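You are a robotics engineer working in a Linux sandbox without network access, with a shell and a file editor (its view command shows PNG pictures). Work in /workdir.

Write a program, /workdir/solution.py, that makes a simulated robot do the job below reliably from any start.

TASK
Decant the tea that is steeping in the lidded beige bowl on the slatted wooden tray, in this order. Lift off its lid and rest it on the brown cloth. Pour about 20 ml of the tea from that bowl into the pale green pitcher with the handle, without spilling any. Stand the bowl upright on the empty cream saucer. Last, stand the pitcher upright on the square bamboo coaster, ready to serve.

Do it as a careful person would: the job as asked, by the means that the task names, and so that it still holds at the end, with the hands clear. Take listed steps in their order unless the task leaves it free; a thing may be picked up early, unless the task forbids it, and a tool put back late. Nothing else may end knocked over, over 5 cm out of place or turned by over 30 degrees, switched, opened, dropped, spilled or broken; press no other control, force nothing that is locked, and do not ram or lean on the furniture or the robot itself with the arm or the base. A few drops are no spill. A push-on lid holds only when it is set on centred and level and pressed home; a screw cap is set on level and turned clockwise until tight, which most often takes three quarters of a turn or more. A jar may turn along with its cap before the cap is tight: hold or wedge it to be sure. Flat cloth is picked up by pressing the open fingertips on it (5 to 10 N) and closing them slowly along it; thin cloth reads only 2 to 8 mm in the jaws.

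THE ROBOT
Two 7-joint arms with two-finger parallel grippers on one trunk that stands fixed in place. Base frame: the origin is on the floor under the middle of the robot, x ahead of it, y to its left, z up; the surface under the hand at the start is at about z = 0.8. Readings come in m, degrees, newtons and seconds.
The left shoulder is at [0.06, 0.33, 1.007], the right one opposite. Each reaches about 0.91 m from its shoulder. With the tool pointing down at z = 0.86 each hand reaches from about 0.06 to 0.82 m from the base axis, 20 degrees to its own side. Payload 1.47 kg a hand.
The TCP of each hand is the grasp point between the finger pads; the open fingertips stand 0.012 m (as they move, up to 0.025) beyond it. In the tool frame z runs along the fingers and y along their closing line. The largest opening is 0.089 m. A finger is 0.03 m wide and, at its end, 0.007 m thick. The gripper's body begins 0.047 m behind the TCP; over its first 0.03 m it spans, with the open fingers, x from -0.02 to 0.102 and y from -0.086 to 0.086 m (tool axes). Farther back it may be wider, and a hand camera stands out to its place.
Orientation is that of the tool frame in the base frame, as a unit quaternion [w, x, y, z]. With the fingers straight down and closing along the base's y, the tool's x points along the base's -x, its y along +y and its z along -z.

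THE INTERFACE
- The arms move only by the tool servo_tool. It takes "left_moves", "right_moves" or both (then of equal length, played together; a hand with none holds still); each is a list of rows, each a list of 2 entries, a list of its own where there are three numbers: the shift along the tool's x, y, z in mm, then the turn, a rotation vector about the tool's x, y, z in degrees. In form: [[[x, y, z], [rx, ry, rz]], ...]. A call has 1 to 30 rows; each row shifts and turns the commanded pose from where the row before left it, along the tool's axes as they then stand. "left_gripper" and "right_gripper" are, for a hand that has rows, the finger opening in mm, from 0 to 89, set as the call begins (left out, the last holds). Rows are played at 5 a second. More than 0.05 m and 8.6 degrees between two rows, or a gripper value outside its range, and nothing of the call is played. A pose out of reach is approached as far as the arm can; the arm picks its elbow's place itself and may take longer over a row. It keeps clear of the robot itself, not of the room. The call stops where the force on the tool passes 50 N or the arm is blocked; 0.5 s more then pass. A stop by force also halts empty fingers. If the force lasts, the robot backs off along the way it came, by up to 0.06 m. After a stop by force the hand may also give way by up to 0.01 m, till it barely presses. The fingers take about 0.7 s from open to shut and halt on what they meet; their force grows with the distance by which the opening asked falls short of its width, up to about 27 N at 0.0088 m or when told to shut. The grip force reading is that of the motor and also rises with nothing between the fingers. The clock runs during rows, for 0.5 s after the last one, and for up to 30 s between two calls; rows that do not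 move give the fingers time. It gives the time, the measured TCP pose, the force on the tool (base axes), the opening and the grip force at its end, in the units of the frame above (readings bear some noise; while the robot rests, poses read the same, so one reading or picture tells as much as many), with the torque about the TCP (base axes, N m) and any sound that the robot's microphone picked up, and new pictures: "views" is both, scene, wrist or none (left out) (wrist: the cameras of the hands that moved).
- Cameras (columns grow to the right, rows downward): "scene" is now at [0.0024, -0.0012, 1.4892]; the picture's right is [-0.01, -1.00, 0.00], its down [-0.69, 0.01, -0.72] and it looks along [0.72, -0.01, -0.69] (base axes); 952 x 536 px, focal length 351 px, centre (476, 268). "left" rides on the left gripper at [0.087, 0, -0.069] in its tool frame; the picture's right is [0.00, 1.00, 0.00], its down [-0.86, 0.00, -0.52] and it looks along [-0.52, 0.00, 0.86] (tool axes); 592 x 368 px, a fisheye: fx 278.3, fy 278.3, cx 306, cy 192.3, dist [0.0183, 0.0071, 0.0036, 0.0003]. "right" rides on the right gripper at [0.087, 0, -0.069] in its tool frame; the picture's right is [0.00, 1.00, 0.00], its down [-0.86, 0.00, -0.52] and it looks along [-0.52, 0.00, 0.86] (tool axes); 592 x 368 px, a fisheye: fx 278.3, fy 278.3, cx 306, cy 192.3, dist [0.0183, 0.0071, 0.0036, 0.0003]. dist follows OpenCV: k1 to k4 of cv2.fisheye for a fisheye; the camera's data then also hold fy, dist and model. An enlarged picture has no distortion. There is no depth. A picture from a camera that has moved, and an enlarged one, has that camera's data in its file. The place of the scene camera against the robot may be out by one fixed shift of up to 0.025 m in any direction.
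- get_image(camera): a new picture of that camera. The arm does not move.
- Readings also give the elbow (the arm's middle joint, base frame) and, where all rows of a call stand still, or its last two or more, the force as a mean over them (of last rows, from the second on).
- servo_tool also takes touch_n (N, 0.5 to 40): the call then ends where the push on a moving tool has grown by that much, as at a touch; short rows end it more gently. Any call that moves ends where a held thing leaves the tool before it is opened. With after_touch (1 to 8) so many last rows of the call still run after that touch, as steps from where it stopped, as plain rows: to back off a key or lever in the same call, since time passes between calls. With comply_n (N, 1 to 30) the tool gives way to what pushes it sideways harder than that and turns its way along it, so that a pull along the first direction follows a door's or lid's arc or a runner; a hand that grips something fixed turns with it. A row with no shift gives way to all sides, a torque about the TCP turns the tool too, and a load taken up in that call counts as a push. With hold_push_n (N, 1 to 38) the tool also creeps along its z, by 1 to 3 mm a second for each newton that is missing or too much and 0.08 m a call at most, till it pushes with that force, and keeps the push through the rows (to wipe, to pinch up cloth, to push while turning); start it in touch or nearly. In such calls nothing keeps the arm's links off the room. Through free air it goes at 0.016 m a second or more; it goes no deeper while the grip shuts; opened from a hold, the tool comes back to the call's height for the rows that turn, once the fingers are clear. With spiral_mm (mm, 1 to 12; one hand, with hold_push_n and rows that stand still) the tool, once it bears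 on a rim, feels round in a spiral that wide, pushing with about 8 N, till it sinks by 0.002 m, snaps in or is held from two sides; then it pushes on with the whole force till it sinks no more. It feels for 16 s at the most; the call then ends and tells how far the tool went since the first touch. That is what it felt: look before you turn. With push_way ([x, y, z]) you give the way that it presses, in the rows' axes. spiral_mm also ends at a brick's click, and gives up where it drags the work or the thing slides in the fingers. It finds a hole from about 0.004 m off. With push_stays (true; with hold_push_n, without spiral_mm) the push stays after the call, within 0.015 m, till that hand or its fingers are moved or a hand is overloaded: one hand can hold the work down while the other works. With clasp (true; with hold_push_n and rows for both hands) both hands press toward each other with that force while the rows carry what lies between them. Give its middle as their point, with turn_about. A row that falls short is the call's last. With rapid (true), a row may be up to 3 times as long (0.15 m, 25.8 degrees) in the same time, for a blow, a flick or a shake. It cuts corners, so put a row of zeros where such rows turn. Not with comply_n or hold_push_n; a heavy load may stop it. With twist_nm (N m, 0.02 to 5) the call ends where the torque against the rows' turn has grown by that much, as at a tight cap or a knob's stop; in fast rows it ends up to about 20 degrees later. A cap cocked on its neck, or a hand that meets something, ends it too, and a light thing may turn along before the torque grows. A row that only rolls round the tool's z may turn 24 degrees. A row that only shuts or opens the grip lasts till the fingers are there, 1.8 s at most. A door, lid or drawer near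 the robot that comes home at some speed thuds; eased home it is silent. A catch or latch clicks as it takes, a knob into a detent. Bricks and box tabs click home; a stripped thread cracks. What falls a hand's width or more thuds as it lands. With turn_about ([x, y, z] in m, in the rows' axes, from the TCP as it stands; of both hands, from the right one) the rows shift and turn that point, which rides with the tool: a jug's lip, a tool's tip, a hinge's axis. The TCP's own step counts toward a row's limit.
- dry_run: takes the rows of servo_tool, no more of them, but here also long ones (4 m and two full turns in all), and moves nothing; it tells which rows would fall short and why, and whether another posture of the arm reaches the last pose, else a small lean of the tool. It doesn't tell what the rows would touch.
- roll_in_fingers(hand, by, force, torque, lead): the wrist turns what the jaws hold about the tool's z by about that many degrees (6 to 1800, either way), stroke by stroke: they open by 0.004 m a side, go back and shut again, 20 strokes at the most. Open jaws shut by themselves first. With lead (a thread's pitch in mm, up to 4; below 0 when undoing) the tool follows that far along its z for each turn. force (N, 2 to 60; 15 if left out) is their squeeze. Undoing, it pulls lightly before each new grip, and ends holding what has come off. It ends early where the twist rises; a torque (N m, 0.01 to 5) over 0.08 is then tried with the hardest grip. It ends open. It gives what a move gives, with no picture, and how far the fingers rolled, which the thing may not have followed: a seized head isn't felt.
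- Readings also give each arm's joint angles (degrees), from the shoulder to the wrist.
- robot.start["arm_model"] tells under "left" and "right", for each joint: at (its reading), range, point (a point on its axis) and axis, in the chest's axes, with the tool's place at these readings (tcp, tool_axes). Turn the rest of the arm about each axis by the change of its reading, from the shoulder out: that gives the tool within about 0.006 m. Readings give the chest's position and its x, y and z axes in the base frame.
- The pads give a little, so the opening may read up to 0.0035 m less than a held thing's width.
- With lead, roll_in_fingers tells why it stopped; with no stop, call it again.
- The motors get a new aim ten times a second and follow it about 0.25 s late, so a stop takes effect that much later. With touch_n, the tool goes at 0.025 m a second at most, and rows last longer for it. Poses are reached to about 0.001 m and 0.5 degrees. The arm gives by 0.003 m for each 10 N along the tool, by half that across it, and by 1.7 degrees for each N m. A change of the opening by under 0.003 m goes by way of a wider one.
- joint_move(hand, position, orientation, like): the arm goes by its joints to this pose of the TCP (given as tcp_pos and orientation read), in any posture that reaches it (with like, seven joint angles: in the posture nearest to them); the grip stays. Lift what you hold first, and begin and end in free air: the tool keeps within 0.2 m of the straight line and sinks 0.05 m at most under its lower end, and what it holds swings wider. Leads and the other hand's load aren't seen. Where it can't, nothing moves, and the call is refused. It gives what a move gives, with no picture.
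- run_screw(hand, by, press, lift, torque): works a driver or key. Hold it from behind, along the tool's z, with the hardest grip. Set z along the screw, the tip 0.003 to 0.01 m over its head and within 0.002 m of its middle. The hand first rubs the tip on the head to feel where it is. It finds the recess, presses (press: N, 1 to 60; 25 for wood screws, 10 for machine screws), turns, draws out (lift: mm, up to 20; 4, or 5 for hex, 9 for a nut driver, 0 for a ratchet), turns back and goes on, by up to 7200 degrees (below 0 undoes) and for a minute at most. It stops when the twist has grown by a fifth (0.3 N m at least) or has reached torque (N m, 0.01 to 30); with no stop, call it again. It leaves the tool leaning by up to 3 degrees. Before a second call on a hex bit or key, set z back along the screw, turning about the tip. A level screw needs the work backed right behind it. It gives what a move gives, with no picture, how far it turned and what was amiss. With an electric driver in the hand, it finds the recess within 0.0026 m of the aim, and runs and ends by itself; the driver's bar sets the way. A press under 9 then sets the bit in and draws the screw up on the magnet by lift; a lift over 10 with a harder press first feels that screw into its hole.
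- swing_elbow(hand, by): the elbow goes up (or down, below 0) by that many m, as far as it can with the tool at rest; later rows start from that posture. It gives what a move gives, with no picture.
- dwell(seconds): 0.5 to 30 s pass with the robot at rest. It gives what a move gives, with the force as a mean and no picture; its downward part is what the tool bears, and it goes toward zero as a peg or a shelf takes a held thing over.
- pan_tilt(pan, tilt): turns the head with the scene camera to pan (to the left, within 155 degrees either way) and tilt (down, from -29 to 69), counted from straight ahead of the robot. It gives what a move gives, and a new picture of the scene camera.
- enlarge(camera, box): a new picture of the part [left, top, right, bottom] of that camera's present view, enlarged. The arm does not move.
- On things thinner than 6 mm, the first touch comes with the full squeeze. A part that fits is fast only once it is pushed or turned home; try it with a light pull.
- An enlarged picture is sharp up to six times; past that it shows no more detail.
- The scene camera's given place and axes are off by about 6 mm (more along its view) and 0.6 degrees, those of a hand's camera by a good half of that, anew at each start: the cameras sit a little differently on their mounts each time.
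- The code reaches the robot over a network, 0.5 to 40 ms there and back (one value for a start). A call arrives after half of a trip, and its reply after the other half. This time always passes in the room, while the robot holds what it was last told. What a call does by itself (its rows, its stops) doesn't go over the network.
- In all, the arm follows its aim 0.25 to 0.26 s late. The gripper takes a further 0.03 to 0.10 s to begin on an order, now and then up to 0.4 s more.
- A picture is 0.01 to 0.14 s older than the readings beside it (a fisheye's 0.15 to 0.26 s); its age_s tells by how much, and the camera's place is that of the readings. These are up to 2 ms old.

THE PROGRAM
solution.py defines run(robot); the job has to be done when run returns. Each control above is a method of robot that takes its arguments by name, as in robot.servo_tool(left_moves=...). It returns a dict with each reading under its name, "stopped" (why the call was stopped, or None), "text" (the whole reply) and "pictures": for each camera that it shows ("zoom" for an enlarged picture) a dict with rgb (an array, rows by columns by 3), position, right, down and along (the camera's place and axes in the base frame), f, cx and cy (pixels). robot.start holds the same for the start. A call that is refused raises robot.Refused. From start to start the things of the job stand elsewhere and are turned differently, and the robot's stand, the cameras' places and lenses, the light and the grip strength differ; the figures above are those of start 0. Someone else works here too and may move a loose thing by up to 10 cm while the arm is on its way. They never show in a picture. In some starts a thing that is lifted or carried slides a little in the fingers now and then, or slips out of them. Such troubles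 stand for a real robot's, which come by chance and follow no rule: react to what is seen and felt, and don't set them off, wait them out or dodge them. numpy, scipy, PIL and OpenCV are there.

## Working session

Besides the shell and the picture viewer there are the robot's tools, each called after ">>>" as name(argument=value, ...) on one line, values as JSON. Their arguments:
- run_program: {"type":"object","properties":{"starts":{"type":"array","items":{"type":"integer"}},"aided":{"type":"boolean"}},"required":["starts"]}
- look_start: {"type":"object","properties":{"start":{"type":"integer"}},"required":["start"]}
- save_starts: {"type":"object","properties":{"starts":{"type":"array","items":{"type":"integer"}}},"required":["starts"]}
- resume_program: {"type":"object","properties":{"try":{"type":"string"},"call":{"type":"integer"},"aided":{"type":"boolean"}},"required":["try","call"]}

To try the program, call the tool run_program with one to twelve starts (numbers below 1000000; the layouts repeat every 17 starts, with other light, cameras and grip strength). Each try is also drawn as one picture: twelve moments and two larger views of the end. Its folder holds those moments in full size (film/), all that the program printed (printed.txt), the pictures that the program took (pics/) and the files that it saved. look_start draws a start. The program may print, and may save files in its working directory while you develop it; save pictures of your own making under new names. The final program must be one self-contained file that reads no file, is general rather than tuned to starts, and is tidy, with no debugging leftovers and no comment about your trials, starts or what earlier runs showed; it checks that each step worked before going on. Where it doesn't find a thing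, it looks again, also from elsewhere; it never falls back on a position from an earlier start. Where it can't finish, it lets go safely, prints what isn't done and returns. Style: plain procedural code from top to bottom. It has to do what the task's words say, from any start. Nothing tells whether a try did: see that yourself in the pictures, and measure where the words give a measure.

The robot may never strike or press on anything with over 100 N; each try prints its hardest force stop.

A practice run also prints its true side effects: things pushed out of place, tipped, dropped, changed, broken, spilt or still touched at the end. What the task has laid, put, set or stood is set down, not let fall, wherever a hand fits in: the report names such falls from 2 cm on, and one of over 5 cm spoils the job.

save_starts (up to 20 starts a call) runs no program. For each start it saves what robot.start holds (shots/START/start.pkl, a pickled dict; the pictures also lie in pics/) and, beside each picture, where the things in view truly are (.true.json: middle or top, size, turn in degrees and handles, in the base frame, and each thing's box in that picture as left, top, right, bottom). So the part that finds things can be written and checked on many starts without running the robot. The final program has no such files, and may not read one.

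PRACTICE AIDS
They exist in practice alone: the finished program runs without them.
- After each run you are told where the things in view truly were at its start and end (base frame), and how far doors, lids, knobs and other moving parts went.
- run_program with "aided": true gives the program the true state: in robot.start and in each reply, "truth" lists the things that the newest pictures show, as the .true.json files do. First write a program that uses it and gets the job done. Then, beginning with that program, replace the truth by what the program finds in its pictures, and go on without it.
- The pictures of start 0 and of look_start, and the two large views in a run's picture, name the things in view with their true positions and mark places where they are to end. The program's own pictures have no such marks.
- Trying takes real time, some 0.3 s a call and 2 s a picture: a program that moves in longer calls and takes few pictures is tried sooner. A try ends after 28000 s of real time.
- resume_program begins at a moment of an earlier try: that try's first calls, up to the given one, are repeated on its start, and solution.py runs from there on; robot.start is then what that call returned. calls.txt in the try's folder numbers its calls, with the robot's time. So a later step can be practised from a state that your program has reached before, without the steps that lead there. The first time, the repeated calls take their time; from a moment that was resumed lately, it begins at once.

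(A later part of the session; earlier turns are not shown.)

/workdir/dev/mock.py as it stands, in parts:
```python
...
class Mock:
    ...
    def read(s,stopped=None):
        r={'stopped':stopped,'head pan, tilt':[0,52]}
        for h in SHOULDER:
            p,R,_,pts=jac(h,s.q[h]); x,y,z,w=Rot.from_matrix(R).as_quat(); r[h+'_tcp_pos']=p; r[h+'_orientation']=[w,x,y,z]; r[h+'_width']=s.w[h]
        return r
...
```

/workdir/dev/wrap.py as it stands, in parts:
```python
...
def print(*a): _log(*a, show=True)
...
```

```bash
cd /workdir; cat src/c_pics.py; cat dev/wrap.py; cat dev/pv.py
```

```text
# ---------------------------------------------------------------- pictures

def prepare(raw, carrier):
    """A picture as the finders use it. carrier holds the axes of what the camera is mounted on."""
    tone = np.log(cv2.GaussianBlur(raw["rgb"].astype(np.float32), (0, 0), 0.8) + 4)
    pic = {
        "tone": tone, "hidden": np.zeros(tone.shape[:2], np.uint8), "carrier": carrier,
        "position": np.array(raw["position"], float),
        "axes": np.column_stack([raw["right"], raw["down"], raw["along"]]),
        "focal": np.array([raw["f"], raw.get("fy", raw["f"])]),
        "middle": np.array([raw["cx"], raw["cy"]]) - 0.5,
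        "dist": raw["dist"] if raw.get("model") == "fisheye" else None,
    }
    if pic["dist"] is not None:
        rows, columns = np.indices(tone.shape[:2])
        pic["hidden"][np.hypot(columns - raw["cx"], rows - raw["cy"]) > 1.05 * raw["f"]] = 1
    return pic


def remount(pic, error):
    """The picture with its camera shifted and turned by a mounting error, given in the carrier's axes."""
    return dict(pic, position=pic["position"] + pic["carrier"] @ error[:3],
                axes=Rotation.from_rotvec(pic["carrier"] @ error[3:]).as_matrix() @ pic["axes"])


def project(pic, points):
    d = (points - pic["position"]) @ pic["axes"]
    if pic["dist"] is None:
        scale = 1 / np.maximum(d[..., 2], 1e-3)
    else:
        off = np.hypot(d[..., 0], d[..., 1]) + 1e-9
        angle = np.arctan2(off, d[..., 2])
        scale = angle * np.polyval([*pic["dist"][::-1], 1], angle ** 2) / off
    return pic["middle"] + pic["focal"] * d[..., :2] * scale[..., None]


def read_pixels(pic, pixels):
    """Log colours at a 2-D array of pixels, and which of them are in view."""
    pixels = np.clip(pixels, -9, 9999).astype(np.float32)
    tone = cv2.remap(pic["tone"], pixels, None, cv2.INTER_LINEAR, borderMode=cv2.BORDER_REPLICATE)
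    hidden = cv2.remap(pic["hidden"], pixels, None, cv2.INTER_NEAREST, borderValue=1)
    return tone, hidden == 0


def hide(pic, points):
    """Mark what lies behind the hull of these points as not in view."""
    cv2.fillConvexPoly(pic["hidden"], cv2.convexHull(project(pic, points).astype(np.int32)), 1)


def hide_round(pic, name, foot, up):
    radius, height = THINGS[name].size + 0.005, THINGS[name].height
    hide(pic, np.vstack([foot + share * height * up + radius * spokes(24, up) for share in (0.3, 1)]))


def plan_grid(middle, half, step):
    steps = np.arange(-round(half / step), round(half / step) + 1) * step
    x, y = np.meshgrid(steps, steps, indexing="ij")
    return middle + np.stack([x, y, 0 * x], -1)


def counter_grey(pic):
    """Log colour of the bare counter before the robot, the reference for all colours."""
    tone, seen = read_pixels(pic, project(pic, plan_grid(np.array([0.42, 0.0, COUNTER]), 0.2, 0.005)))
    red, green, blue = tone[seen].T
    return np.median(green) + np.array([np.median(red - green), 0, np.median(blue - green)], np.float32)


def exposure(pic):
    """How much lighter than the reference the bare counter shows in this picture."""
    tone, seen = read_pixels(pic, project(pic, plan_grid(np.array([0.45, 0.0, COUNTER]), 0.4, 0.005)))
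    bare = seen & has_colour(tone, "grey")
    return np.median(tone[bare][:, 1]) if bare.sum() > 200 else 0.0


def has_colour(tone, colour):
    red, blue = tone[..., 0] - tone[..., 1], tone[..., 2] - tone[..., 1]
    values = np.degrees(np.arctan2(red, -blue)), np.hypot(red, blue), tone[..., 1]
    return np.all([(low < v) & (v < high) for v, (low, high) in zip(values, COLOURS[colour])], axis=0)


# ---------------------------------------------------------------- finding things in a picture

def tray_outline(pic):
    """Corners of the largest red patch at the tray's height, or None."""
    grid = plan_grid(np.array([0.6, 0.0, TRAY]), 0.6, 0.005)
    tone, seen = read_pixels(pic, project(pic, grid))
    red = cv2.morphologyEx((has_colour(tone, "red") & seen).astype(np.uint8), cv2.MORPH_CLOSE, np.ones((5, 5)))
    count, labels, stats, _ = cv2.connectedComponentsWithStats(red)
    areas = stats[1:, cv2.CC_STAT_AREA] * 0.005 ** 2
    if count < 2 or areas.max() < 0.03:
        return None
    return cv2.convexHull(grid[labels == 1 + areas.argmax()][:, :2].astype(np.float32))[:, 0]


def within(outline, grid):
    step = grid[1, 0, 0] - grid[0, 0, 0]
    corners = np.round((outline - grid[0, 0, :2]) / step)[:, ::-1].astype(np.int32)
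    return cv2.fillConvexPoly(np.zeros(grid.shape[:2], np.uint8), corners, 1) > 0


def round_scores(pic, grid, name, least_seen):
    """For each grid point, how much of a circle about it looks like the thing's rim.

    A disc ends in an edge; a ring is paler than what lies on both sides of it.
    """
    colour, outline, radius = THINGS[name][:3]
    step = grid[1, 0, 0] - grid[0, 0, 0]
    tone, seen = read_pixels(pic, project(pic, grid))
    coloured, light = has_colour(tone, colour), tone[..., 0].copy()
    hits, views = np.zeros(seen.shape), np.zeros(seen.shape)
    for spoke in spokes(48):
        def at(image, beyond):
            return np.roll(image, np.round(-(radius + beyond) * spoke[:2] / step).astype(int), (0, 1))
        if outline == "ring":
            strength = np.minimum((at(light, 0) - at(light, 0.005)) / 0.2, (at(light, 0) - at(light, -0.006)) / 0.1)
        else:
            strength = np.abs(at(tone, -step) - at(tone, step)).sum(-1) / 0.5
        in_view = at(seen, 0.004) & at(seen, -max(THINGS[name].insets))
        hits += np.clip(strength, 0, 1) * in_view * np.all([at(coloured, -d) for d in THINGS[name].insets], axis=0)
        views += in_view
    return hits / np.maximum(views, 48 * least_seen)


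def square_scores(pic, grid, name, least_seen):
    """For each grid point, how well a square about it has the thing's colour, with bare counter around it."""
    colour, _, half = THINGS[name][:3]
    step = grid[1, 0, 0] - grid[0, 0, 0]
    tone, seen = read_pixels(pic, project(pic, grid))
    coloured, bare, seen = np.float32([has_colour(tone, colour) & seen, has_colour(tone, "grey") & seen, seen])
    offsets = plan_grid(np.zeros(3), 1.42 * (half + 0.015), step)

    def share(image, area):
        weights = area / area.sum()
        return cv2.filter2D(image, -1, weights) / np.maximum(cv2.filter2D(seen, -1, weights), least_seen)

    scores = []
    for turn in np.arange(0, 90, 7.5):
        extent = np.maximum(abs(offsets @ way(turn)), abs(offsets @ way(turn + 90)))
        scores.append(share(coloured, extent < half) * share(bare, (extent >= half) & (extent < half + 0.015)))
    return np.max(scores, axis=0)


def rim_marks(pic, name, middle, axis, window):
    """Where each spoke crosses the thing's rim, within window of the given circle: (offsets, pixels, normals)."""
    colour, outline, radius = THINGS[name][:3]
    offsets = radius * spokes(96, axis)
    pixels = project(pic, middle + offsets)
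    along = np.roll(pixels, -1, 0) - np.roll(pixels, 1, 0)
    normals = along[:, ::-1] * [-1, 1] / np.linalg.norm(along, axis=1, keepdims=True)
    scale = pic["focal"][0] / np.linalg.norm(middle - pic["position"])
    lines = pixels[:, None] + np.arange(-window * scale - 1, window * scale + 1, 0.25)[:, None] * normals[:, None]
    tone, seen = read_pixels(pic, lines)
    if outline == "ring":
        strength = tone[:, 2:-2, 0]
    else:
        inward = read_pixels(pic, lines[:, 2:-2] - 0.003 * scale * normals[:, None])[0]
        light = np.exp(2.2 * tone)  # undoing the gamma keeps a blurred edge in its place
        strength = np.linalg.norm(light[:, 4:] - light[:, :-4], axis=-1) * (0.2 + has_colour(inward, colour))
    best = np.where(seen[:, 4:] & seen[:, :-4], strength, -np.inf).argmax(1) + 2
    keep = read_pixels(pic, pixels[:, None] + np.array([[-2], [2]]) * normals[:, None])[1].all(1)
    return offsets[keep], lines[np.arange(len(lines)), best][keep], normals[keep]


def misfit(pic, marks, middle, turn=(0, 0, 0)):
    """Pixels by which a circle, turned about its middle, misses its marks."""
    offsets, pixels, normals = marks
    return ((project(pic, middle + offsets @ Rotation.from_rotvec(turn).as_matrix().T) - pixels) * normals).sum(1)


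def solve(residuals, start):
    return least_squares(residuals, start, loss="cauchy", f_scale=0.6, x_scale=0.001)


def fit_level_rim(pic, name, middle, free=np.eye(2, 3)):
    """Middle of a level rim, from a near guess that may be off along the free directions."""
    for window in (0.006, 0.003, 0.0015):
        marks = rim_marks(pic, name, middle, UP, window)
        if len(marks[0]) >= 12:
            middle = middle + solve(lambda x: misfit(pic, marks, middle + x @ free), np.zeros(len(free))).x @ free
    return middle


def fit_free_rim(pic, name, middle, axis):
    """Middle and axis of a rim in any pose, from a near guess, and the share of its marks that fit."""
    for window in (0.016, 0.010, 0.006, 0.003, 0.0015):
        marks = rim_marks(pic, name, middle, axis, window)
        if len(marks[0]) < 30:
            return middle, axis, 0.0
        across = 20 * spokes(4, axis)[:2]
        fit = solve(lambda x: misfit(pic, marks, middle + x[:3], x[3:] @ across), np.zeros(5))
        middle, axis = middle + fit.x[:3], Rotation.from_rotvec(fit.x[3:] @ across).apply(axis)
    return middle, axis, np.mean(abs(fit.fun) < 0.003 * pic["focal"][0])


def find(pic, name, near, reach, tray, shun=()):
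    """Middle of the thing's outline, at near's height and within reach of near, or None."""
    _, outline, size, height, _, least_score = THINGS[name]
    wide = reach > 0.2
    grid = plan_grid(near, reach + 1.5 * size, 0.004 if wide else 0.002)
    scores = (square_scores if outline == "square" else round_scores)(pic, grid, name, 0.9 if wide else 0.33)
    scores *= np.linalg.norm(grid - near, axis=-1) <= reach
    scores *= within(tray, grid) == (near[2] - height > (COUNTER + TRAY) / 2)
    for place in shun:
        scores *= np.linalg.norm((grid - place)[..., :2], axis=-1) > size
    best = grid[np.unravel_index(scores.argmax(), scores.shape)]
    if scores.max() < least_score:
        return None
    return best if outline == "square" else fit_level_rim(pic, name, best)


def handle_heading(pic, rim):
    """Direction in which the pitcher's handle stands out, seen from straight above, or None."""
    headings = np.arange(0, 360, 2.0)
    points = rim - 0.015 * UP + np.array([[r * way(h) for r in np.arange(0.050, 0.066, 0.001)] for h in headings])
    tone, seen = read_pixels(pic, project(pic, points))
    green = (has_colour(tone, "green") & seen).mean(1)
    green = np.mean([np.roll(green, k) for k in range(-3, 4)], axis=0)
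    return headings[green.argmax()] if green.max() > 0.15 else None


def tea_volume(pic, rim, axis):
    """Tea in the level bowl: the volume whose surface ends where the wall turns dark, or None."""
    volumes = np.arange(TEA_ML[0], TEA_ML[-1], 0.25)
    middles = rim - np.interp(volumes, TEA_ML, TEA_DEPTH)[:, None, None] * axis
    radii = np.interp(volumes, TEA_ML, TEA_RADIUS)[:, None, None]
    contrast = np.zeros(len(volumes))
    for shift in plan_grid(np.zeros(3), 0.0015, 0.0005).reshape(-1, 3):
        inside, outside = (read_pixels(pic, project(pic, middles + shift + (radii + side) * spokes(60)))[0]
                           for side in (-0.0003, 0.0003))
        step = np.clip(outside[..., 1] - inside[..., 1], 0, 0.2) * has_colour(outside, "wall")
        contrast = np.maximum(contrast, step.mean(1))
    return volumes[contrast.argmax()] if contrast.max() > 0.05 else None


# ======== development wrapper (logging only)
import pickle, builtins, traceback, time
_D = {"T": {}, "n": 0, "clock": 0, "q": None, "job": None, "pic": None}
_TN = {'bowl':'gaiwan bowl','saucer':'gaiwan saucer','pitcher':'tea pitcher','coaster':'bamboo coaster','cloth':'tea cloth','lid':'gaiwan lid'}
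def _log(*a, show=False):
    with open('log.txt', 'a') as f: builtins.print('%.1f' % _D["clock"], *a, file=f)
    if show: builtins.print('%.0f' % _D["clock"], *a)
def print(*a): _log(*a, show=True)
def _r(x, k=1000, d=1): return (np.round(np.asarray(x, float) * k, d) + 0).tolist()
def _true(n):
    t = _D["T"].get(_TN.get(n))
    if t is None: return None
    c = np.array(t['centre'])
    return c - 0.0135 * way(t['yaw']) if n == 'pitcher' else c
class _Proxy:
    def __init__(s, robot): s.r = robot; s.start = robot.start; s.Refused = robot.Refused; s.note(robot.start)
    def note(s, r):
        job = _D["job"]; held = {l["name"]: h for h, l in job["load"].items() if l} if job else {}
        for t in r.get('truth', []):
            n = {v: k for k, v in _TN.items()}.get(t['name'])
            if not n:
                o = _D.setdefault('O', {}).setdefault(t['name'], [])
                if all(np.linalg.norm(np.subtract(c, t['centre'])) > 0.005 for c in o):
                    if len(o) > (t['name'] in ('tea cup',)): _log('OTHER', t['name'], o[-1], t['centre'])
                    o.append(t['centre'])
                continue
            o = _D["T"].get(t['name']); _D["T"][t['name']] = t
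            if n in held:
                p, R = pose({'now': r if 'right_tcp_pos' in r else job['now']}, held[n]); q = R.T @ (t['centre'] - p)
                _log('     held', n, _r(q, d=0), t['tilt'], t['yaw'])
                if _D["q"] and _D["q"][0] == n and np.linalg.norm(q - _D["q"][1]) > 0.0027: _log('SLID', n, _r(_D["q"][1], d=0), _r(q, d=0), t['tilt'], show=True)
                _D["q"] = (n, q); _D["held " + n] = True
            elif _D.pop("held " + n, None): _D["q"] = None; _log('     now at', n, t['centre'], t['tilt'])
            elif o and np.linalg.norm(np.subtract(o['centre'], t['centre'])) > 0.0035: _log('MOVED', n, o['centre'], t['centre'], t.get('tilt'), show=True)
    def __getattr__(s, name):
        def call(**k):
            r = getattr(s.r, name)(**k); _D["clock"] = r.get('clock', _D["clock"])
            where = '/'.join(f.name for f in traceback.extract_stack()[:-1] if f.name in globals() and f.name not in ('run', '_run', 'attempt', 'play', 'move'))
            h = k.get('hand') or ('left' if 'left_moves' in k else 'right')
            if name in ('servo_tool', 'joint_move'):
                _log(where, h[0], _r(r[h + '_tcp_pos']), _r(r[h + '_joint angles'], 1, 0), r[h + '_force'], r[h + '_width'], r[h + '_gripper_force'], [r[x] for x in r if 'sound' in x or 'hear' in x] or '', (r['stopped'] or '')[:150])
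                if r['stopped'] and 'as was asked' not in r['stopped']: _log('STOP', where, r['stopped'][:200], show=True)
            s.note(r)
            if name in ('get_image', 'enlarge'):
                _D["n"] += 1; z = dict(r['pictures']['zoom' if name == 'enlarge' else k['camera']]); job = _D["job"]
                z.update(cam=k['camera'], read={a: b for a, b in job["now"].items() if a not in ('pictures', 'text', 'truth')}, truth=dict(_D["T"]), job=pickle.loads(pickle.dumps({a: b for a, b in job.items() if a not in ('robot', 'now')})))
                z['rgb'] = cv2.imencode('.png', z['rgb'])[1]
                pickle.dump(z, open('%02d_%s.pkl' % (_D["n"], where.split('/')[0]), 'wb')); _log('   picture', _D["n"], where, k['camera'])
            return r
        return call
_attempt, _find, _follow, _tea, _handle, _run, _calibrate = attempt, find, follow_bowl, tea_volume, handle_heading, run, calibrate
def attempt(job, action): _D["job"] = job; _log('=====', action.__name__); return _attempt(job, action)
def find(pic, name, *a):
    p = _find(pic, name, *a); t = _true(name)
    _log('   find', name, None if p is None else _r(p), 'score %.2f' % _D.get('score', 0), 'err', None if p is None or t is None else _r((p - t)[:2])); return p
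def follow_bowl(pic, load, place, axes):
    ok = _follow(pic, load, place, axes); up = axes @ load["axes"][:, 2]; t = _true('bowl')
    _log('   follow', ok, _r(load["foot"]), 'tilt %.1f side %.1f' % (np.degrees(np.arccos(min(1, up[2]))), np.degrees(load["axes"][1, 2])), 'err', None if t is None else _r(place + axes @ load["foot"] + 0.028 * up - t)); return ok
def tea_volume(*a): v = _tea(*a); _log('   tea', v); return v
def handle_heading(*a): v = _handle(*a); _log('   handle', v, _D["T"].get('tea pitcher', {}).get('yaw')); return v
def calibrate(job, hand):
    _calibrate(job, hand); t = _true('bowl'); _log('   mount', _r(job["mount"][hand][:3]), _r(job["mount"][hand][3:], 57.3, 2), 'err', None if t is None else _r((job["place"]["bowl"] - t)[:2]))
_measure = measure_tea
def measure_tea(job):
    v = _measure(job)
    if WEIGH:
        w = [job['robot'].dwell(seconds=30)['right_mean force'][2] for _ in range(WEIGH)]
        _log('tea', v, 'weight', w, 'g %.1f' % (-np.mean(w) / 0.00981), show=True)
    return v
WEIGH = 0
def run(robot): _run(_Proxy(robot))
# montage of logged pictures: pv.py cols width files...
import sys,pickle,cv2,numpy as np
cols,w=int(sys.argv[1]),int(sys.argv[2]); ims=[]
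for f in sys.argv[3:]:
    z=pickle.load(open(f,'rb')); im=cv2.imdecode(z['rgb'],1)[...,::-1].copy()
    im=cv2.resize(im,(w,int(im.shape[0]*w/im.shape[1])),interpolation=cv2.INTER_AREA)
    cv2.putText(im,f.split('_start')[-1][:-4],(4,14),0,0.45,(0,255,255),1); ims.append(im)
h=max(i.shape[0] for i in ims); ims=[np.pad(i,((0,h-i.shape[0]),(0,0),(0,0))) for i in ims]
while len(ims)%cols: ims.append(ims[0]*0)
cv2.imwrite('/workdir/dev/m.png',np.vstack([np.hstack(ims[i:i+cols]) for i in range(0,len(ims),cols)]))
```

>>> resume_program(try="022_start58", call=19, aided=true)

```text
start 58: the program ran to its end; ended at 119 s after 34 calls; force stops 0; side effects: none; picture: runs/023_start58/film.png
truly, at the start (base frame, m): gaiwan lid middle [0.674, -0.177, 0.909], turned -90.0 degrees; tea cloth middle [0.563, 0.282, 0.803]; gaiwan bowl middle [0.674, -0.177, 0.878], turned -90.0 degrees; tea pitcher middle [0.298, 0.06, 0.837], turned -86.0 degrees; gaiwan saucer middle [0.756, -0.153, 0.857], turned -90.0 degrees; bamboo coaster middle [0.341, -0.099, 0.804], turned -152.0 degrees; third tassel lock tip middle [0.536, -0.176, 0.842], turned to 0.1 degrees (shut -80.0, open 80.0); second tassel lock tip middle [0.537, -0.169, 0.843], turned to 0.1 degrees (shut -80.0, open 80.0); fourth tassel lock tip middle [0.538, -0.184, 0.842], turned to 0.0 degrees (shut -80.0, open 80.0); fifth tassel lock tip middle [0.538, -0.191, 0.84], turned to 0.0 degrees (shut -80.0, open 80.0); first tassel lock tip middle [0.535, -0.161, 0.841], turned to 1.1 degrees (shut -80.0, open 80.0); third tassel lock middle [0.568, -0.182, 0.858], turned to -0.1 degrees (shut -80.0, open 80.0); fifth tassel lock middle [0.568, -0.191, 0.857], turned to -0.1 degrees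 (shut -80.0, open 80.0); second tassel lock middle [0.569, -0.178, 0.858], turned to -0.1 degrees (shut -80.0, open 80.0); first tassel lock middle [0.569, -0.173, 0.857], turned to -0.1 degrees (shut -80.0, open 80.0); tassel middle [0.595, -0.189, 0.858], turned to 0.0 degrees (shut -70.0, open 70.0)
truly, at the end (base frame, m): gaiwan lid middle [0.675, -0.177, 0.909], turned -90.0 degrees; tea cloth middle [0.563, 0.282, 0.803]; gaiwan bowl middle [0.675, -0.177, 0.878], turned -90.0 degrees; tea pitcher middle [0.298, 0.06, 0.837], turned -86.0 degrees; gaiwan saucer middle [0.756, -0.153, 0.857], turned -90.0 degrees; bamboo coaster middle [0.341, -0.099, 0.804], turned -152.0 degrees; fifth charm coin middle [0.665, -0.218, 0.852], turned to -0.0 degrees (shut -25.0, open 25.0); fourth charm coin middle [0.651, -0.214, 0.852], turned to 0.0 degrees (shut -25.0, open 25.0); coin charm middle [0.639, -0.207, 0.853], turned -90.0 degrees; tea cup middle [0.635, -0.112, 0.866], turned -90.0 degrees; second charm coin middle [0.625, -0.202, 0.852], turned to -0.0 degrees (shut -25.0, open 25.0); charm knot middle [0.706, -0.237, 0.852], turned to -0.0 degrees (shut -70.0, open 70.0); first charm coin middle [0.613, -0.195, 0.852], turned to -0.0 degrees (shut -25.0, open 25.0); tassel middle [0.595, -0.189, 0.858], turned to 0.8 degrees (shut -70.0, open 70.0); slatted tray grid middle [0.701, -0.098, 0.846], turned -90.0 degrees; charm loop middle [0.737, -0.255, 0.851], turned to -0.1 degrees (shut -100.0, open 100.0)
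truly, parts that move: third tassel lock tip turns from -80 (shut) to 80 (open) degrees: 0.1 at the start, 0.1 to 0.1 on the way, 0.1 at the end; second tassel lock tip turns from -80 (shut) to 80 (open) degrees: 0.1 at the start, 0.1 to 0.1 on the way, 0.1 at the end; fourth tassel lock tip turns from -80 (shut) to 80 (open) degrees: 0 at the start, 0 to 0 on the way, 0 at the end; fifth tassel lock tip turns from -80 (shut) to 80 (open) degrees: 0 at the start, 0 to 0 on the way, 0 at the end; first tassel lock tip turns from -80 (shut) to 80 (open) degrees: 1.1 at the start, 1.1 to 1.1 on the way, 1.1 at the end; third tassel lock turns from -80 (shut) to 80 (open) degrees: -0.1 at the start, -0.1 to -0.1 on the way, -0.1 at the end; fifth tassel lock turns from -80 (shut) to 80 (open) degrees: -0.1 at the start, -0.1 to -0.1 on the way, -0.1 at the end; second tassel lock turns from -80 (shut) to 80 (open) degrees: -0.1 at the start, -0.2 to -0.1 on the way, -0.2 at the end
50 27 True [-4.9 -0.7 17.4] [0.05, -0.17, 0.14] 27.0
65 27 True [ 4.   1.  17.3] [-0.08, 0.05, 0.48] 27.0
80 27 True [ 9.7  2.3 15.5] [-0.3, -0.05, 0.27] 27.0
90 27 True [-0.3 -0.7 13.6] [-0.21, 0.29, 0.1] 27.0
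90 42 True [ 0.3 -1.1 10.1] [-0.26, -0.21, 0.54] 42.0
90 60 True [-0.1 -1.   2.9] [-0.11, 0.02, 0.14] 60.0
90 0 True [ 0.6  0.1 24. ] [-0.38, -0.07, 0.4] 0.0
65 0 True [ 4.5  0.4 27.9] [-0.18, -0.09, 0.19] 0.0
```

```bash
cd /workdir; cat > dev/wid.py <<'E'
import sys,glob,re
for d in sorted(sum([glob.glob(g) for g in sys.argv[1:]],[])):
    try: L=open(d+'/log.txt').read().splitlines()
    except: continue
    out=[];last=None;t0=None;t1=None
    for l in L:
        m=re.match(r'([\d.]+) (\S+) r \[.*\] \[.*\] \[.*\] ([\d.]+) ([\d.]+)',l)
        if not m: continue
        t,w,wd,f=float(m[1]),m[2],float(m[3])*1000,float(m[4])
        if ('pour_tea' in w or 'stand_bowl' in w) and f>15:
            if t0 is None: t0=t
            t1=t
            if last is None or abs(wd-last)>0.5: out.append('%.0f:%.1f(%s)'%(t-t0,wd,w.split('/')[-1][:6]))
            last=wd
    print(d[5:],'held %.0f'%((t1-t0) if t0 else 0),' '.join(out))
E
python3 dev/wid.py 'runs/01[0789]*' 'runs/02[012]*'; grep -h "SLID" runs/0*/log.txt | grep -v bowl
```

```text
010_start18 held 0 
010_start23 held 0 
010_start26 held 0 
010_start33 held 0 
017_start34 held 120 0:75.1(set_fi) 41:74.4(tip_bo) 99:72.0(set_fi)
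017_start35 held 221 0:74.3(set_fi)
018_start40 held 622 0:74.3(set_fi)
019_start34 held 1071 0:73.9(set_fi) 782:72.5(sight)
019_start35 held 808 0:74.2(set_fi)
020_start36 held 49 0:73.2(set_fi) 38:72.2(sight)
020_start37 held 33 0:73.4(set_fi) 21:70.0(tip_bo)
020_start38 held 49 0:74.5(set_fi)
020_start39 held 47 0:74.2(set_fi) 34:72.5(stand_)
020_start41 held 36 0:74.2(set_fi) 7:72.5(pour_t) 36:69.7(stand_)
020_start42 held 48 0:73.8(set_fi) 16:73.1(tip_bo)
020_start43 held 37 0:74.2(set_fi) 3:70.5(shift) 35:66.6(stand_)
020_start44 held 48 0:73.3(set_fi) 7:72.6(pour_t) 17:68.3(tip_bo)
021_start43 held 49 0:73.5(set_fi) 14:71.5(sight) 35:68.8(stand_) 38:67.0(sight)
021_start45 held 46 0:70.6(set_fi) 11:69.8(sight)
021_start46 held 51 0:75.5(set_fi) 8:74.0(pour_t) 32:71.6(pour_t) 39:66.7(stand_) 51:74.8(set_fi)
021_start47 held 72 0:74.6(set_fi)
021_start48 held 70 0:73.1(set_fi)
021_start49 held 72 0:74.5(set_fi) 7:72.9(pour_t) 38:68.5(sight)
021_start50 held 50 0:74.7(set_fi) 12:72.9(sight)
021_start51 held 48 0:75.1(set_fi)
021_start52 held 0 
021_start53 held 52 0:73.0(set_fi)
022_start43 held 49 0:74.0(set_fi) 8:74.7(pour_t) 27:70.8(tip_bo) 30:68.8(pour_t)
022_start46 held 50 0:74.3(set_fi) 3:75.1(shift)
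022_start47 held 70 0:73.6(set_fi)
022_start52 held 48 0:74.6(set_fi) 11:73.8(sight)
022_start54 held 42 0:74.2(set_fi) 3:75.1(shift) 7:72.0(pour_t) 34:63.4(stand_)
022_start55 held 0 
022_start56 held 0 
022_start57 held 51 0:75.6(set_fi)
022_start58 held 49 0:72.9(set_fi)
022_start59 held 49 0:74.2(set_fi) 40:73.6(stand_)
   SLID tea pitcher [ 78.  33. 118.] [ 78.  32. 160.] 0
   SLID tea pitcher [ 78.  32. 160.] [444. -12. 191.] 0
   SLID tea pitcher [444. -12. 191.] [444. -13. 161.] 0
   SLID tea pitcher [444. -13. 161.] [444. -12. 138.] 0
   SLID tea pitcher [444. -12. 138.] [444. -13. 115.] 0
   SLID tea pitcher [46. 31. 83.] [ 46.  31. 124.] 0
   SLID tea pitcher [ 46.  31. 124.] [ 352. -199.  153.] 0
   SLID tea pitcher [ 352. -199.  153.] [ 269. -201.  123.] 0
   SLID tea pitcher [ 269. -201.  123.] [ 268. -200.  101.] 0
   SLID tea pitcher [ 268. -200.  101.] [ 268. -200.   79.] 0
   SLID tea pitcher [ 50.  27. 122.] [ 51.  28. 161.] 0
   SLID tea pitcher [ 51.  28. 161.] [421. -98. 191.] 0
   SLID tea pitcher [421. -98. 191.] [336. -99. 161.] 0
   SLID tea pitcher [336. -99. 161.] [336. -99. 139.] 0
   SLID tea pitcher [336. -99. 139.] [336. -98. 115.] 0
39.4 SLID lid [5.0, 1.0, -5.0] [-77.0, -414.0, -23.0] 2
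39.4 SLID lid [-77.0, -414.0, -23.0] [-21.0, 0.0, 25.0] 2
43.7 SLID lid [-21.0, 0.0, 25.0] [-17.0, -6.0, 169.0] 1
45.3 SLID lid [-17.0, -6.0, 169.0] [-22.0, -1.0, 28.0] 1
50.3 SLID lid [-22.0, -1.0, 28.0] [-36.0, -1.0, 41.0] 2
225.7 SLID pitcher [14.0, -1.0, -10.0] [-200.0, -34.0, 9.0] 0
225.7 SLID pitcher [-200.0, -34.0, 9.0] [16.0, -1.0, 25.0] 0
227.7 SLID pitcher [16.0, -1.0, 25.0] [21.0, -8.0, 46.0] 0
229.2 SLID pitcher [21.0, -8.0, 46.0] [14.0, -1.0, 30.0] 0
234.0 SLID pitcher [14.0, -1.0, 30.0] [14.0, 1.0, 45.0] 0
39.3 SLID lid [5.0, -1.0, -5.0] [-77.0, -411.0, -16.0] 1
39.3 SLID lid [-77.0, -411.0, -16.0] [-21.0, 0.0, 26.0] 1
43.6 SLID lid [-21.0, 0.0, 26.0] [-15.0, -8.0, 169.0] 1
45.1 SLID lid [-15.0, -8.0, 169.0] [-24.0, 1.0, 29.0] 1
49.8 SLID lid [-24.0, 1.0, 29.0] [-33.0, -1.0, 41.0] 1
149.5 SLID pitcher [-13.0, 0.0, 24.0] [-13.0, 0.0, 27.0] 1
149.4 SLID pitcher [-13.0, 0.0, 24.0] [-12.0, 1.0, 28.0] 1
164.6 SLID pitcher [15.0, -4.0, 22.0] [16.0, -3.0, 27.0] 0
228.5 SLID pitcher [15.0, -3.0, 23.0] [16.0, -2.0, 27.0] 0
244.2 SLID pitcher [15.0, -3.0, 27.0] [15.0, -3.0, 32.0] 1
41.1 SLID lid [-21.0, 0.0, 25.0] [-65.0, 57.0, 71.0] 32
63.5 SLID lid [-20.0, 1.0, 26.0] [-63.0, 69.0, 53.0] 55
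```

```bash
cd /workdir; sed -n '/===== pour_tea/,/===== stand_pitcher/p' runs/022_start54/log.txt | cut -c1-190 | head -110; sed -n 15,45p runs/022_start58/calls.txt | cut -c1-150
```

```text
59.1 ===== pour_tea
62.0 pour_tea/lift_bowl/go_over/rise/shift r [524.4, 238.6, 1029.5] [40.0, 26.0, 13.0, 90.0, -12.0, 25.0, 8.0] [-0.4, 0.6, 0.2] 0.0451 0.1  
63.2 pour_tea/lift_bowl/go_over/travel r [635.2, -186.7, 1050.8] [14.0, 1.0, 0.0, 115.0, 1.0, 32.0, -1.0] [-0.1, 0.0, 0.2] 0.0451 0.1  
64.7 pour_tea/lift_bowl/go_over/sight r [635.1, -184.9, 1050.9] [14.0, 1.0, 0.0, 115.0, -1.0, 32.0, 1.0] [0.1, -0.3, -0.3] 0.0451 0.1  
64.7    picture 12 pour_tea/lift_bowl/go_over/sight/picture right
64.7    find bowl [674.1, -176.2, 905.5] score 0.95 err [0.1, 0.8]
64.7    find cup [634.2, -110.6, 882.0] score 0.74 err None
64.7    find cup None score 0.32 err None
64.7    find saucer [755.6, -152.1, 861.0] score 0.81 err [-0.4, 0.9]
69.2 pour_tea/lift_bowl r [643.7, -252.3, 969.6] [-5.0, 19.0, -8.0, 110.0, 78.0, 70.0, -125.0] [-0.1, 0.0, -0.6] 0.0451 0.0  
71.0 pour_tea/lift_bowl/sight r [645.0, -252.5, 908.8] [-6.0, 26.0, -7.0, 110.0, 80.0, 69.0, -132.0] [0.6, -0.1, -1.0] 0.0451 0.1  
71.0    picture 13 pour_tea/lift_bowl/sight/picture right
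71.0    find bowl [674.2, -176.2, 905.5] score 0.91 err [0.2, 0.8]
76.4 pour_tea/lift_bowl/take r [668.2, -189.2, 880.1] [-2.0, 32.0, -3.0, 106.0, 86.0, 63.0, -133.0] [0.4, 0.0, 0.4] 0.0883 0.0  
78.2 pour_tea/lift_bowl/take/set_fingers r [668.4, -189.4, 880.1] [-2.0, 32.0, -3.0, 106.0, 86.0, 63.0, -133.0] [-1.0, -0.9, 0.4] 0.0743 10.4  
79.5 pour_tea/lift_bowl/take/set_fingers r [668.3, -189.4, 879.9] [-2.0, 32.0, -3.0, 106.0, 86.0, 63.0, -133.0] [0.2, -0.7, 0.0] 0.0742 25.4  
82.6 pour_tea/lift_bowl/shift r [669.4, -189.7, 966.9] [-1.0, 23.0, -3.0, 106.0, 81.0, 64.0, -123.0] [0.4, 0.1, -2.1] 0.0751 28.2  
82.6      held bowl [3.0, -1.0, 14.0] 4 -90.0
82.6      held bowl [3.0, -1.0, 14.0] 4 -90.0
82.6    picture 14 pour_tea/lift_bowl/picture right
82.6    follow True [-23.1, -0.8, 23.8] tilt 4.8 side 0.8 err [0.2, 0.2, 0.0]
86.2 pour_tea r [445.8, -103.1, 967.4] [0.0, 7.0, 1.0, 129.0, 68.0, 84.0, -137.0] [0.3, -0.3, -1.1] 0.072 27.2  
86.2      held bowl [7.0, 0.0, 15.0] 1 -56.0
86.2 SLID bowl [3.0, -1.0, 14.0] [7.0, 0.0, 15.0] 1
87.5 pour_tea r [445.7, -102.9, 967.2] [0.0, 7.0, 1.0, 129.0, 68.0, 84.0, -138.0] [-0.4, 0.5, -2.1] 0.072 27.6  
87.5      held bowl [7.0, 0.0, 15.0] 1 -56.0
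87.5      held bowl [7.0, 0.0, 15.0] 1 -56.0
87.5    picture 15 pour_tea/measure_tea/measure_tea/picture right
87.5    follow True [-19.0, -0.6, 24.0] tilt 0.9 side 0.6 err [-0.4, 0.5, 0.3]
87.5    tea 35.25
90.1 pour_tea/sight r [447.4, -112.4, 947.9] [4.0, -1.0, 5.0, 130.0, 51.0, 66.0, -122.0] [-0.6, 0.6, -2.0] 0.072 27.2  
90.1      held bowl [8.0, 0.0, 15.0] 26 -54.0
90.1      held bowl [8.0, 0.0, 15.0] 26 -54.0
90.1    picture 16 pour_tea/sight/picture right
90.1    follow True [-19.0, -0.5, 24.2] tilt 26.4 side 0.7 err [-0.5, 0.7, -0.5]
90.1    find pitcher [403.5, 45.8, 873.0] score 0.94 err [-0.7, 2.3]
92.5 pour_tea/sight r [423.5, -29.8, 926.0] [12.0, 0.0, 13.0, 131.0, 52.0, 54.0, -114.0] [-0.4, 0.6, -1.0] 0.072 27.3  
92.5      held bowl [7.0, 0.0, 15.0] 32 -52.0
92.5      held bowl [7.0, 0.0, 15.0] 32 -52.0
92.5    picture 17 pour_tea/sight/picture right
92.5    follow True [-19.0, -0.4, 24.2] tilt 32.0 side 0.4 err [-0.7, 0.7, 0.0]
92.5    find pitcher [403.6, 46.8, 873.0] score 0.82 err [-0.6, 3.3]
95.9 pour_tea/tip_bowl r [423.1, -25.5, 924.7] [14.0, -1.0, 15.0, 129.0, 38.0, 50.0, -99.0] [0.1, -0.4, -2.3] 0.072 27.5  
95.9      held bowl [8.0, -1.0, 15.0] 43 -48.0
95.9      held bowl [8.0, -1.0, 15.0] 43 -48.0
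95.9    picture 18 pour_tea/tip_bowl/picture right
95.9    follow True [-18.6, -0.7, 23.9] tilt 43.7 side 0.5 err [0.0, 0.5, 0.0]
97.9 pour_tea/tip_bowl r [421.7, -23.4, 925.8] [15.0, -1.0, 17.0, 129.0, 31.0, 49.0, -93.0] [-0.3, -0.7, -1.2] 0.072 27.9  
97.9      held bowl [7.0, -1.0, 15.0] 48 -46.0
97.9      held bowl [7.0, -1.0, 15.0] 48 -46.0
97.9    picture 19 pour_tea/tip_bowl/picture right
97.9    follow True [-18.4, -0.3, 24.0] tilt 48.9 side 0.4 err [0.2, 1.1, -0.2]
102.1 pour_tea/tip_bowl r [421.5, -22.0, 926.8] [16.0, 0.0, 17.0, 127.0, 26.0, 49.0, -88.0] [0.2, 0.0, -1.2] 0.072 27.5  
102.1      held bowl [8.0, 0.0, 15.0] 51 -44.0
102.1      held bowl [8.0, 0.0, 15.0] 51 -44.0
102.1    picture 20 pour_tea/tip_bowl/picture right
102.1    follow True [-18.7, -0.2, 24.1] tilt 52.2 side 0.5 err [0.3, 0.6, -0.1]
104.9 pour_tea/tip_bowl r [423.5, -28.0, 925.3] [12.0, 0.0, 13.0, 131.0, 52.0, 53.0, -114.0] [0.0, -0.2, -2.0] 0.072 27.9  
104.9      held bowl [8.0, 0.0, 15.0] 32 -52.0
108.0 pour_tea r [440.7, -97.8, 962.2] [-1.0, 9.0, 2.0, 129.0, 69.0, 86.0, -139.0] [0.0, -0.4, -1.7] 0.072 27.4  
108.0      held bowl [8.0, 0.0, 15.0] 1 -55.0
109.3 pour_tea r [440.6, -97.6, 962.2] [-1.0, 8.0, 2.0, 129.0, 69.0, 85.0, -139.0] [0.6, -0.1, -0.7] 0.072 27.3  
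109.3      held bowl [8.0, 0.0, 16.0] 1 -55.0
109.3      held bowl [8.0, 0.0, 16.0] 1 -55.0
109.3    picture 21 pour_tea/measure_tea/measure_tea/picture right
109.3    follow True [-18.8, -0.8, 24.1] tilt 0.2 side 0.6 err [-0.2, 0.1, 0.1]
109.3    tea 15.5
109.3 Poured 20 ml.
109.3 ===== stand_bowl
113.9 stand_bowl r [688.9, -293.4, 960.1] [-9.0, 28.0, -8.0, 102.0, 85.0, 74.0, -128.0] [-0.9, 0.9, -0.7] 0.0634 27.2  
113.9      held bowl [20.0, 0.0, 16.0] 3 -94.0
113.9 SLID bowl [8.0, 0.0, 16.0] [20.0, 0.0, 16.0] 3
116.2 stand_bowl/sight r [694.1, -281.6, 968.5] [4.0, 24.0, -14.0, 96.0, 56.0, 60.0, -102.0] [-0.2, 0.6, -1.4] 0.0634 27.4  
116.2      held bowl [20.0, 0.0, 17.0] 33 -90.0
116.2      held bowl [20.0, 0.0, 17.0] 33 -90.0
116.2    picture 22 stand_bowl/sight/picture right
116.2    follow True [-6.8, -0.7, 24.2] tilt 32.2 side 0.6 err [0.0, 0.6, -0.2]
116.2    find saucer [755.3, -151.7, 861.0] score 0.83 err [-0.7, 1.3]
119.4 stand_bowl r [745.8, -171.2, 948.8] [-1.0, 37.0, -2.0, 92.0, 93.0, 63.0, -127.0] [1.0, 0.6, -1.6] 0.0634 27.6  
119.4      held bowl [20.0, 0.0, 17.0] 1 -93.0
121.7 stand_bowl/set_down r [746.5, -171.3, 892.5] [-2.0, 43.0, 0.0, 91.0, 96.0, 63.0, -133.0] [0.6, 0.8, -1.6] 0.0634 27.4  
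121.7      held bowl [21.0, 0.0, 17.0] 1 -93.0
121.7      held bowl [21.0, 0.0, 17.0] 1 -93.0
121.7    picture 23 stand_bowl/set_down/picture right
121.7    follow True [-6.9, -0.3, 24.3] tilt 0.2 side 0.7 err [-0.2, 0.4, -0.4]
123.4 stand_bowl/set_down r [745.5, -171.5, 886.4] [-2.0, 43.0, 0.0, 91.0, 96.0, 63.0, -134.0] [0.0, 0.3, -0.2] 0.0458 0.4  stopped in row 6 (right hand): the held thing left the tool; the c
123.4 STOP stand_bowl/set_down stopped in row 6 (right hand): the held thing left the tool; the commanded pose is now the measured one
123.4      held bowl [12.0, -1.0, 44.0] 42 -101.0
123.4 SLID bowl [21.0, 0.0, 17.0] [12.0, -1.0, 44.0] 42
123.4 stand_bowl: the bowl is not in the fingers
123.4 ===== let_go
124.5 let_go/draw_back/set_fingers r [745.6, -171.1, 888.2] [-2.0, 43.0, 0.0, 91.0, 96.0, 63.0, -134.0] [-0.2, 0.0, 0.5] 0.089 0.0  
124.5      now at bowl [0.766, -0.132, 0.887] 43
127.4 let_go/draw_back/shift r [715.6, -232.8, 904.5] [-7.0, 37.0, -2.0, 98.0, 93.0, 69.0, -135.0] [0.2, -0.6, -0.7] 0.089 0.0  
129.8 let_go/park/rise/shift r [714.9, -234.3, 1030.9] [-7.0, 25.0, -3.0, 98.0, 87.0, 70.0, -121.0] [-0.8, -0.1, 0.1] 0.089 0.1  
132.6 let_go/park/travel r [469.6, -379.0, 1220.1] [-9.0, -42.0, -1.0, 131.0, 9.0, 47.0, -13.0] [0.5, -0.3, 0.7] 0.089 0.0  
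133.3 let_go/park/travel l [470.1, 379.1, 1220.1] [-8.0, -42.0, -1.0, 131.0, 8.0, 46.0, -12.0] [-0.8, -0.2, 0.3] 0.0889 0.1  
133.3 ===== stand_bowl
135.9 stand_bowl/lift_bowl/go_over/travel r [716.1, -162.5, 1051.3] [14.0, 17.0, 0.0, 95.0, 0.0, 37.0, 0.0] [-0.2, -0.7, 0.9] 0.089 0.1  
138.1 stand_bowl/lift_bowl/go_over/sight r [715.8, -161.3, 1050.7] [14.0, 17.0, 0.0, 95.0, 0.0, 36.0, 0.0] [-0.6, 0.0, -0.4] 0.089 0.1  
138.1    picture 24 stand_bowl/lift_bowl/go_over/sight/picture right
138.1    find bowl None score 0.61 err None
138.1    picture 25 stand_bowl/lift_bowl/go_over/sight/search/picture scene
138.1    find bowl None score 0.57 err None
140.3    picture 26 stand_bowl/lift_bowl/go_over/sight/search/picture scene
140.3    find bowl None score 0.60 err None
142.4    picture 27 stand_bowl/lift_bowl/go_over/sight/search/picture scene
142.4    find bowl None score 0.61 err None
144.4    picture 28 stand_bowl/lift_bowl/go_over/sight/search/picture scene
144.4    find bowl None score 0.61 err None
15 24.6 s get_image
16 28.0 s servo_tool
17 28.0 s get_image
18 31.0 s servo_tool
19 31.0 s get_image
20 35.4 s servo_tool
21 37.0 s servo_tool
22 39.1 s servo_tool
23 43.8 s servo_tool
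24 43.8 s get_image
25 48.3 s servo_tool
26 53.2 s servo_tool
27 54.4 s servo_tool
28 55.5 s servo_tool
29 56.6 s servo_tool
30 59.5 s servo_tool
31 61.2 s servo_tool
32 61.2 s get_image
33 64.1 s servo_tool
34 65.5 s joint_move
35 67.0 s servo_tool
36 67.0 s get_image
37 71.4 s servo_tool
38 73.3 s servo_tool
39 73.3 s get_image
40 78.7 s servo_tool
41 80.0 s servo_tool
42 81.3 s servo_tool
43 84.4 s servo_tool
44 84.5 s get_image
45 88.5 s servo_tool
```

```bash
cd /workdir; grep -n -B4 -A4 "STOP" runs/022_start46/log.txt | cut -c1-210; echo; grep -n -B4 -A3 "STOP" runs/022_start56/log.txt | cut -c1-210 | head -40; echo;  grep -n -B4 -A3 "STOP" runs/022_start55/log.txt | cut -c1-210 | head -20; sed -n 58,75p runs/022_start54/calls.txt
```

```text
159-148.9    find pitcher [304.2, 171.9, 873.0] score 0.79 err [-0.7, 0.9]
160-153.2 stand_pitcher/take r [303.3, 170.9, 860.9] [65.0, 23.0, -1.0, 105.0, 1.0, 52.0, -65.0] [-0.6, -0.1, -0.9] 0.0886 0.0  
161-154.5 stand_pitcher/take/set_fingers r [303.5, 170.4, 861.5] [65.0, 23.0, -1.0, 105.0, 1.0, 52.0, -66.0] [0.4, 1.1, 1.2] 0.0744 27.7  
162-156.9 stand_pitcher/shift r [303.6, 170.7, 918.2] [64.0, 19.0, 0.0, 101.0, 0.0, 60.0, -66.0] [-0.8, 0.5, -0.3] 0.055 0.2  stopped in row 10 (right hand): the held thing left the tool; the commanded pose is 
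163:156.9 STOP stand_pitcher/shift stopped in row 10 (right hand): the held thing left the tool; the commanded pose is now the measured one
164-156.9      held pitcher [-12.0, 5.0, 81.0] 0 -34.0
165-156.9 stand_pitcher: the pitcher is not in the fingers
166-156.9 ===== let_go
167-158.0 let_go/draw_back/set_fingers r [303.4, 170.7, 919.3] [64.0, 19.0, 0.0, 101.0, 0.0, 60.0, -66.0] [0.8, 0.1, -0.6] 0.0888 0.0  

52-59.3 rest_lid/lift_lid/take/set_fingers r [673.9, -176.7, 941.9] [13.0, 14.0, 0.0, 122.0, -2.0, 3.0, 2.0] [-0.2, 0.6, 0.3] 0.0205 21.8  
53-61.4 rest_lid/lift_lid/shift r [674.2, -176.4, 981.0] [13.0, 11.0, 1.0, 120.0, -1.0, 9.0, 1.0] [-0.4, -1.0, -0.6] 0.0205 21.7  
54-61.4      held lid [-20.0, 1.0, 26.0] 8 -89.0
55-63.5 rest_lid/sight r [615.9, -42.9, 980.9] [21.0, 9.0, 6.0, 122.0, -6.0, 9.0, 5.0] [-2.3, 1.9, -1.1] 0.0101 0.0  stopped in row 9 (right hand): the held thing left the tool; the commanded pose is now the me
56:63.5 STOP rest_lid/sight stopped in row 9 (right hand): the held thing left the tool; the commanded pose is now the measured one
57-63.5      held lid [-63.0, 69.0, 53.0] 55 -104.0
58-63.5 SLID lid [-20.0, 1.0, 26.0] [-63.0, 69.0, 53.0] 55
59-63.5 OTHER green leaf [0.681, 0.027, 0.851] [0.711, 0.036, 0.851]

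33-35.7 rest_lid/lift_lid/take/set_fingers r [674.7, -226.6, 942.4] [7.0, 13.0, 2.0, 124.0, -2.0, 3.0, 1.0] [0.0, 1.1, 0.3] 0.0209 27.4  
34-37.8 rest_lid/lift_lid/shift r [675.1, -226.7, 981.1] [7.0, 9.0, 3.0, 122.0, -1.0, 9.0, 0.0] [-1.4, 0.5, -0.1] 0.0209 27.7  
35-37.8      held lid [-21.0, 0.0, 25.0] 0 -90.0
36-41.1 rest_lid/sight r [553.0, 30.6, 979.5] [22.0, 7.0, 13.0, 125.0, -9.0, 8.0, 8.0] [-1.8, 1.0, 0.3] 0.0093 0.0  stopped in row 14 (right hand): the held thing left the tool; the commanded pose is now the me
37:41.1 STOP rest_lid/sight stopped in row 14 (right hand): the held thing left the tool; the commanded pose is now the measured one
38-41.1      held lid [-65.0, 57.0, 71.0] 32 -74.0
39-41.1 SLID lid [-21.0, 0.0, 25.0] [-65.0, 57.0, 71.0] 32
40-41.1 OTHER green leaf [0.681, -0.023, 0.851] [0.711, -0.014, 0.851]
58 104.9 s servo_tool
59 108.0 s servo_tool
60 109.3 s servo_tool
61 109.3 s enlarge
62 113.9 s servo_tool
63 116.2 s servo_tool
64 116.2 s get_image
65 119.4 s servo_tool
66 121.7 s servo_tool
67 121.7 s get_image
68 123.4 s servo_tool
69 124.5 s servo_tool
70 127.4 s servo_tool
71 129.8 s servo_tool
72 132.6 s joint_move
73 133.3 s joint_move
74 135.9 s joint_move
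75 138.1 s servo_tool
```

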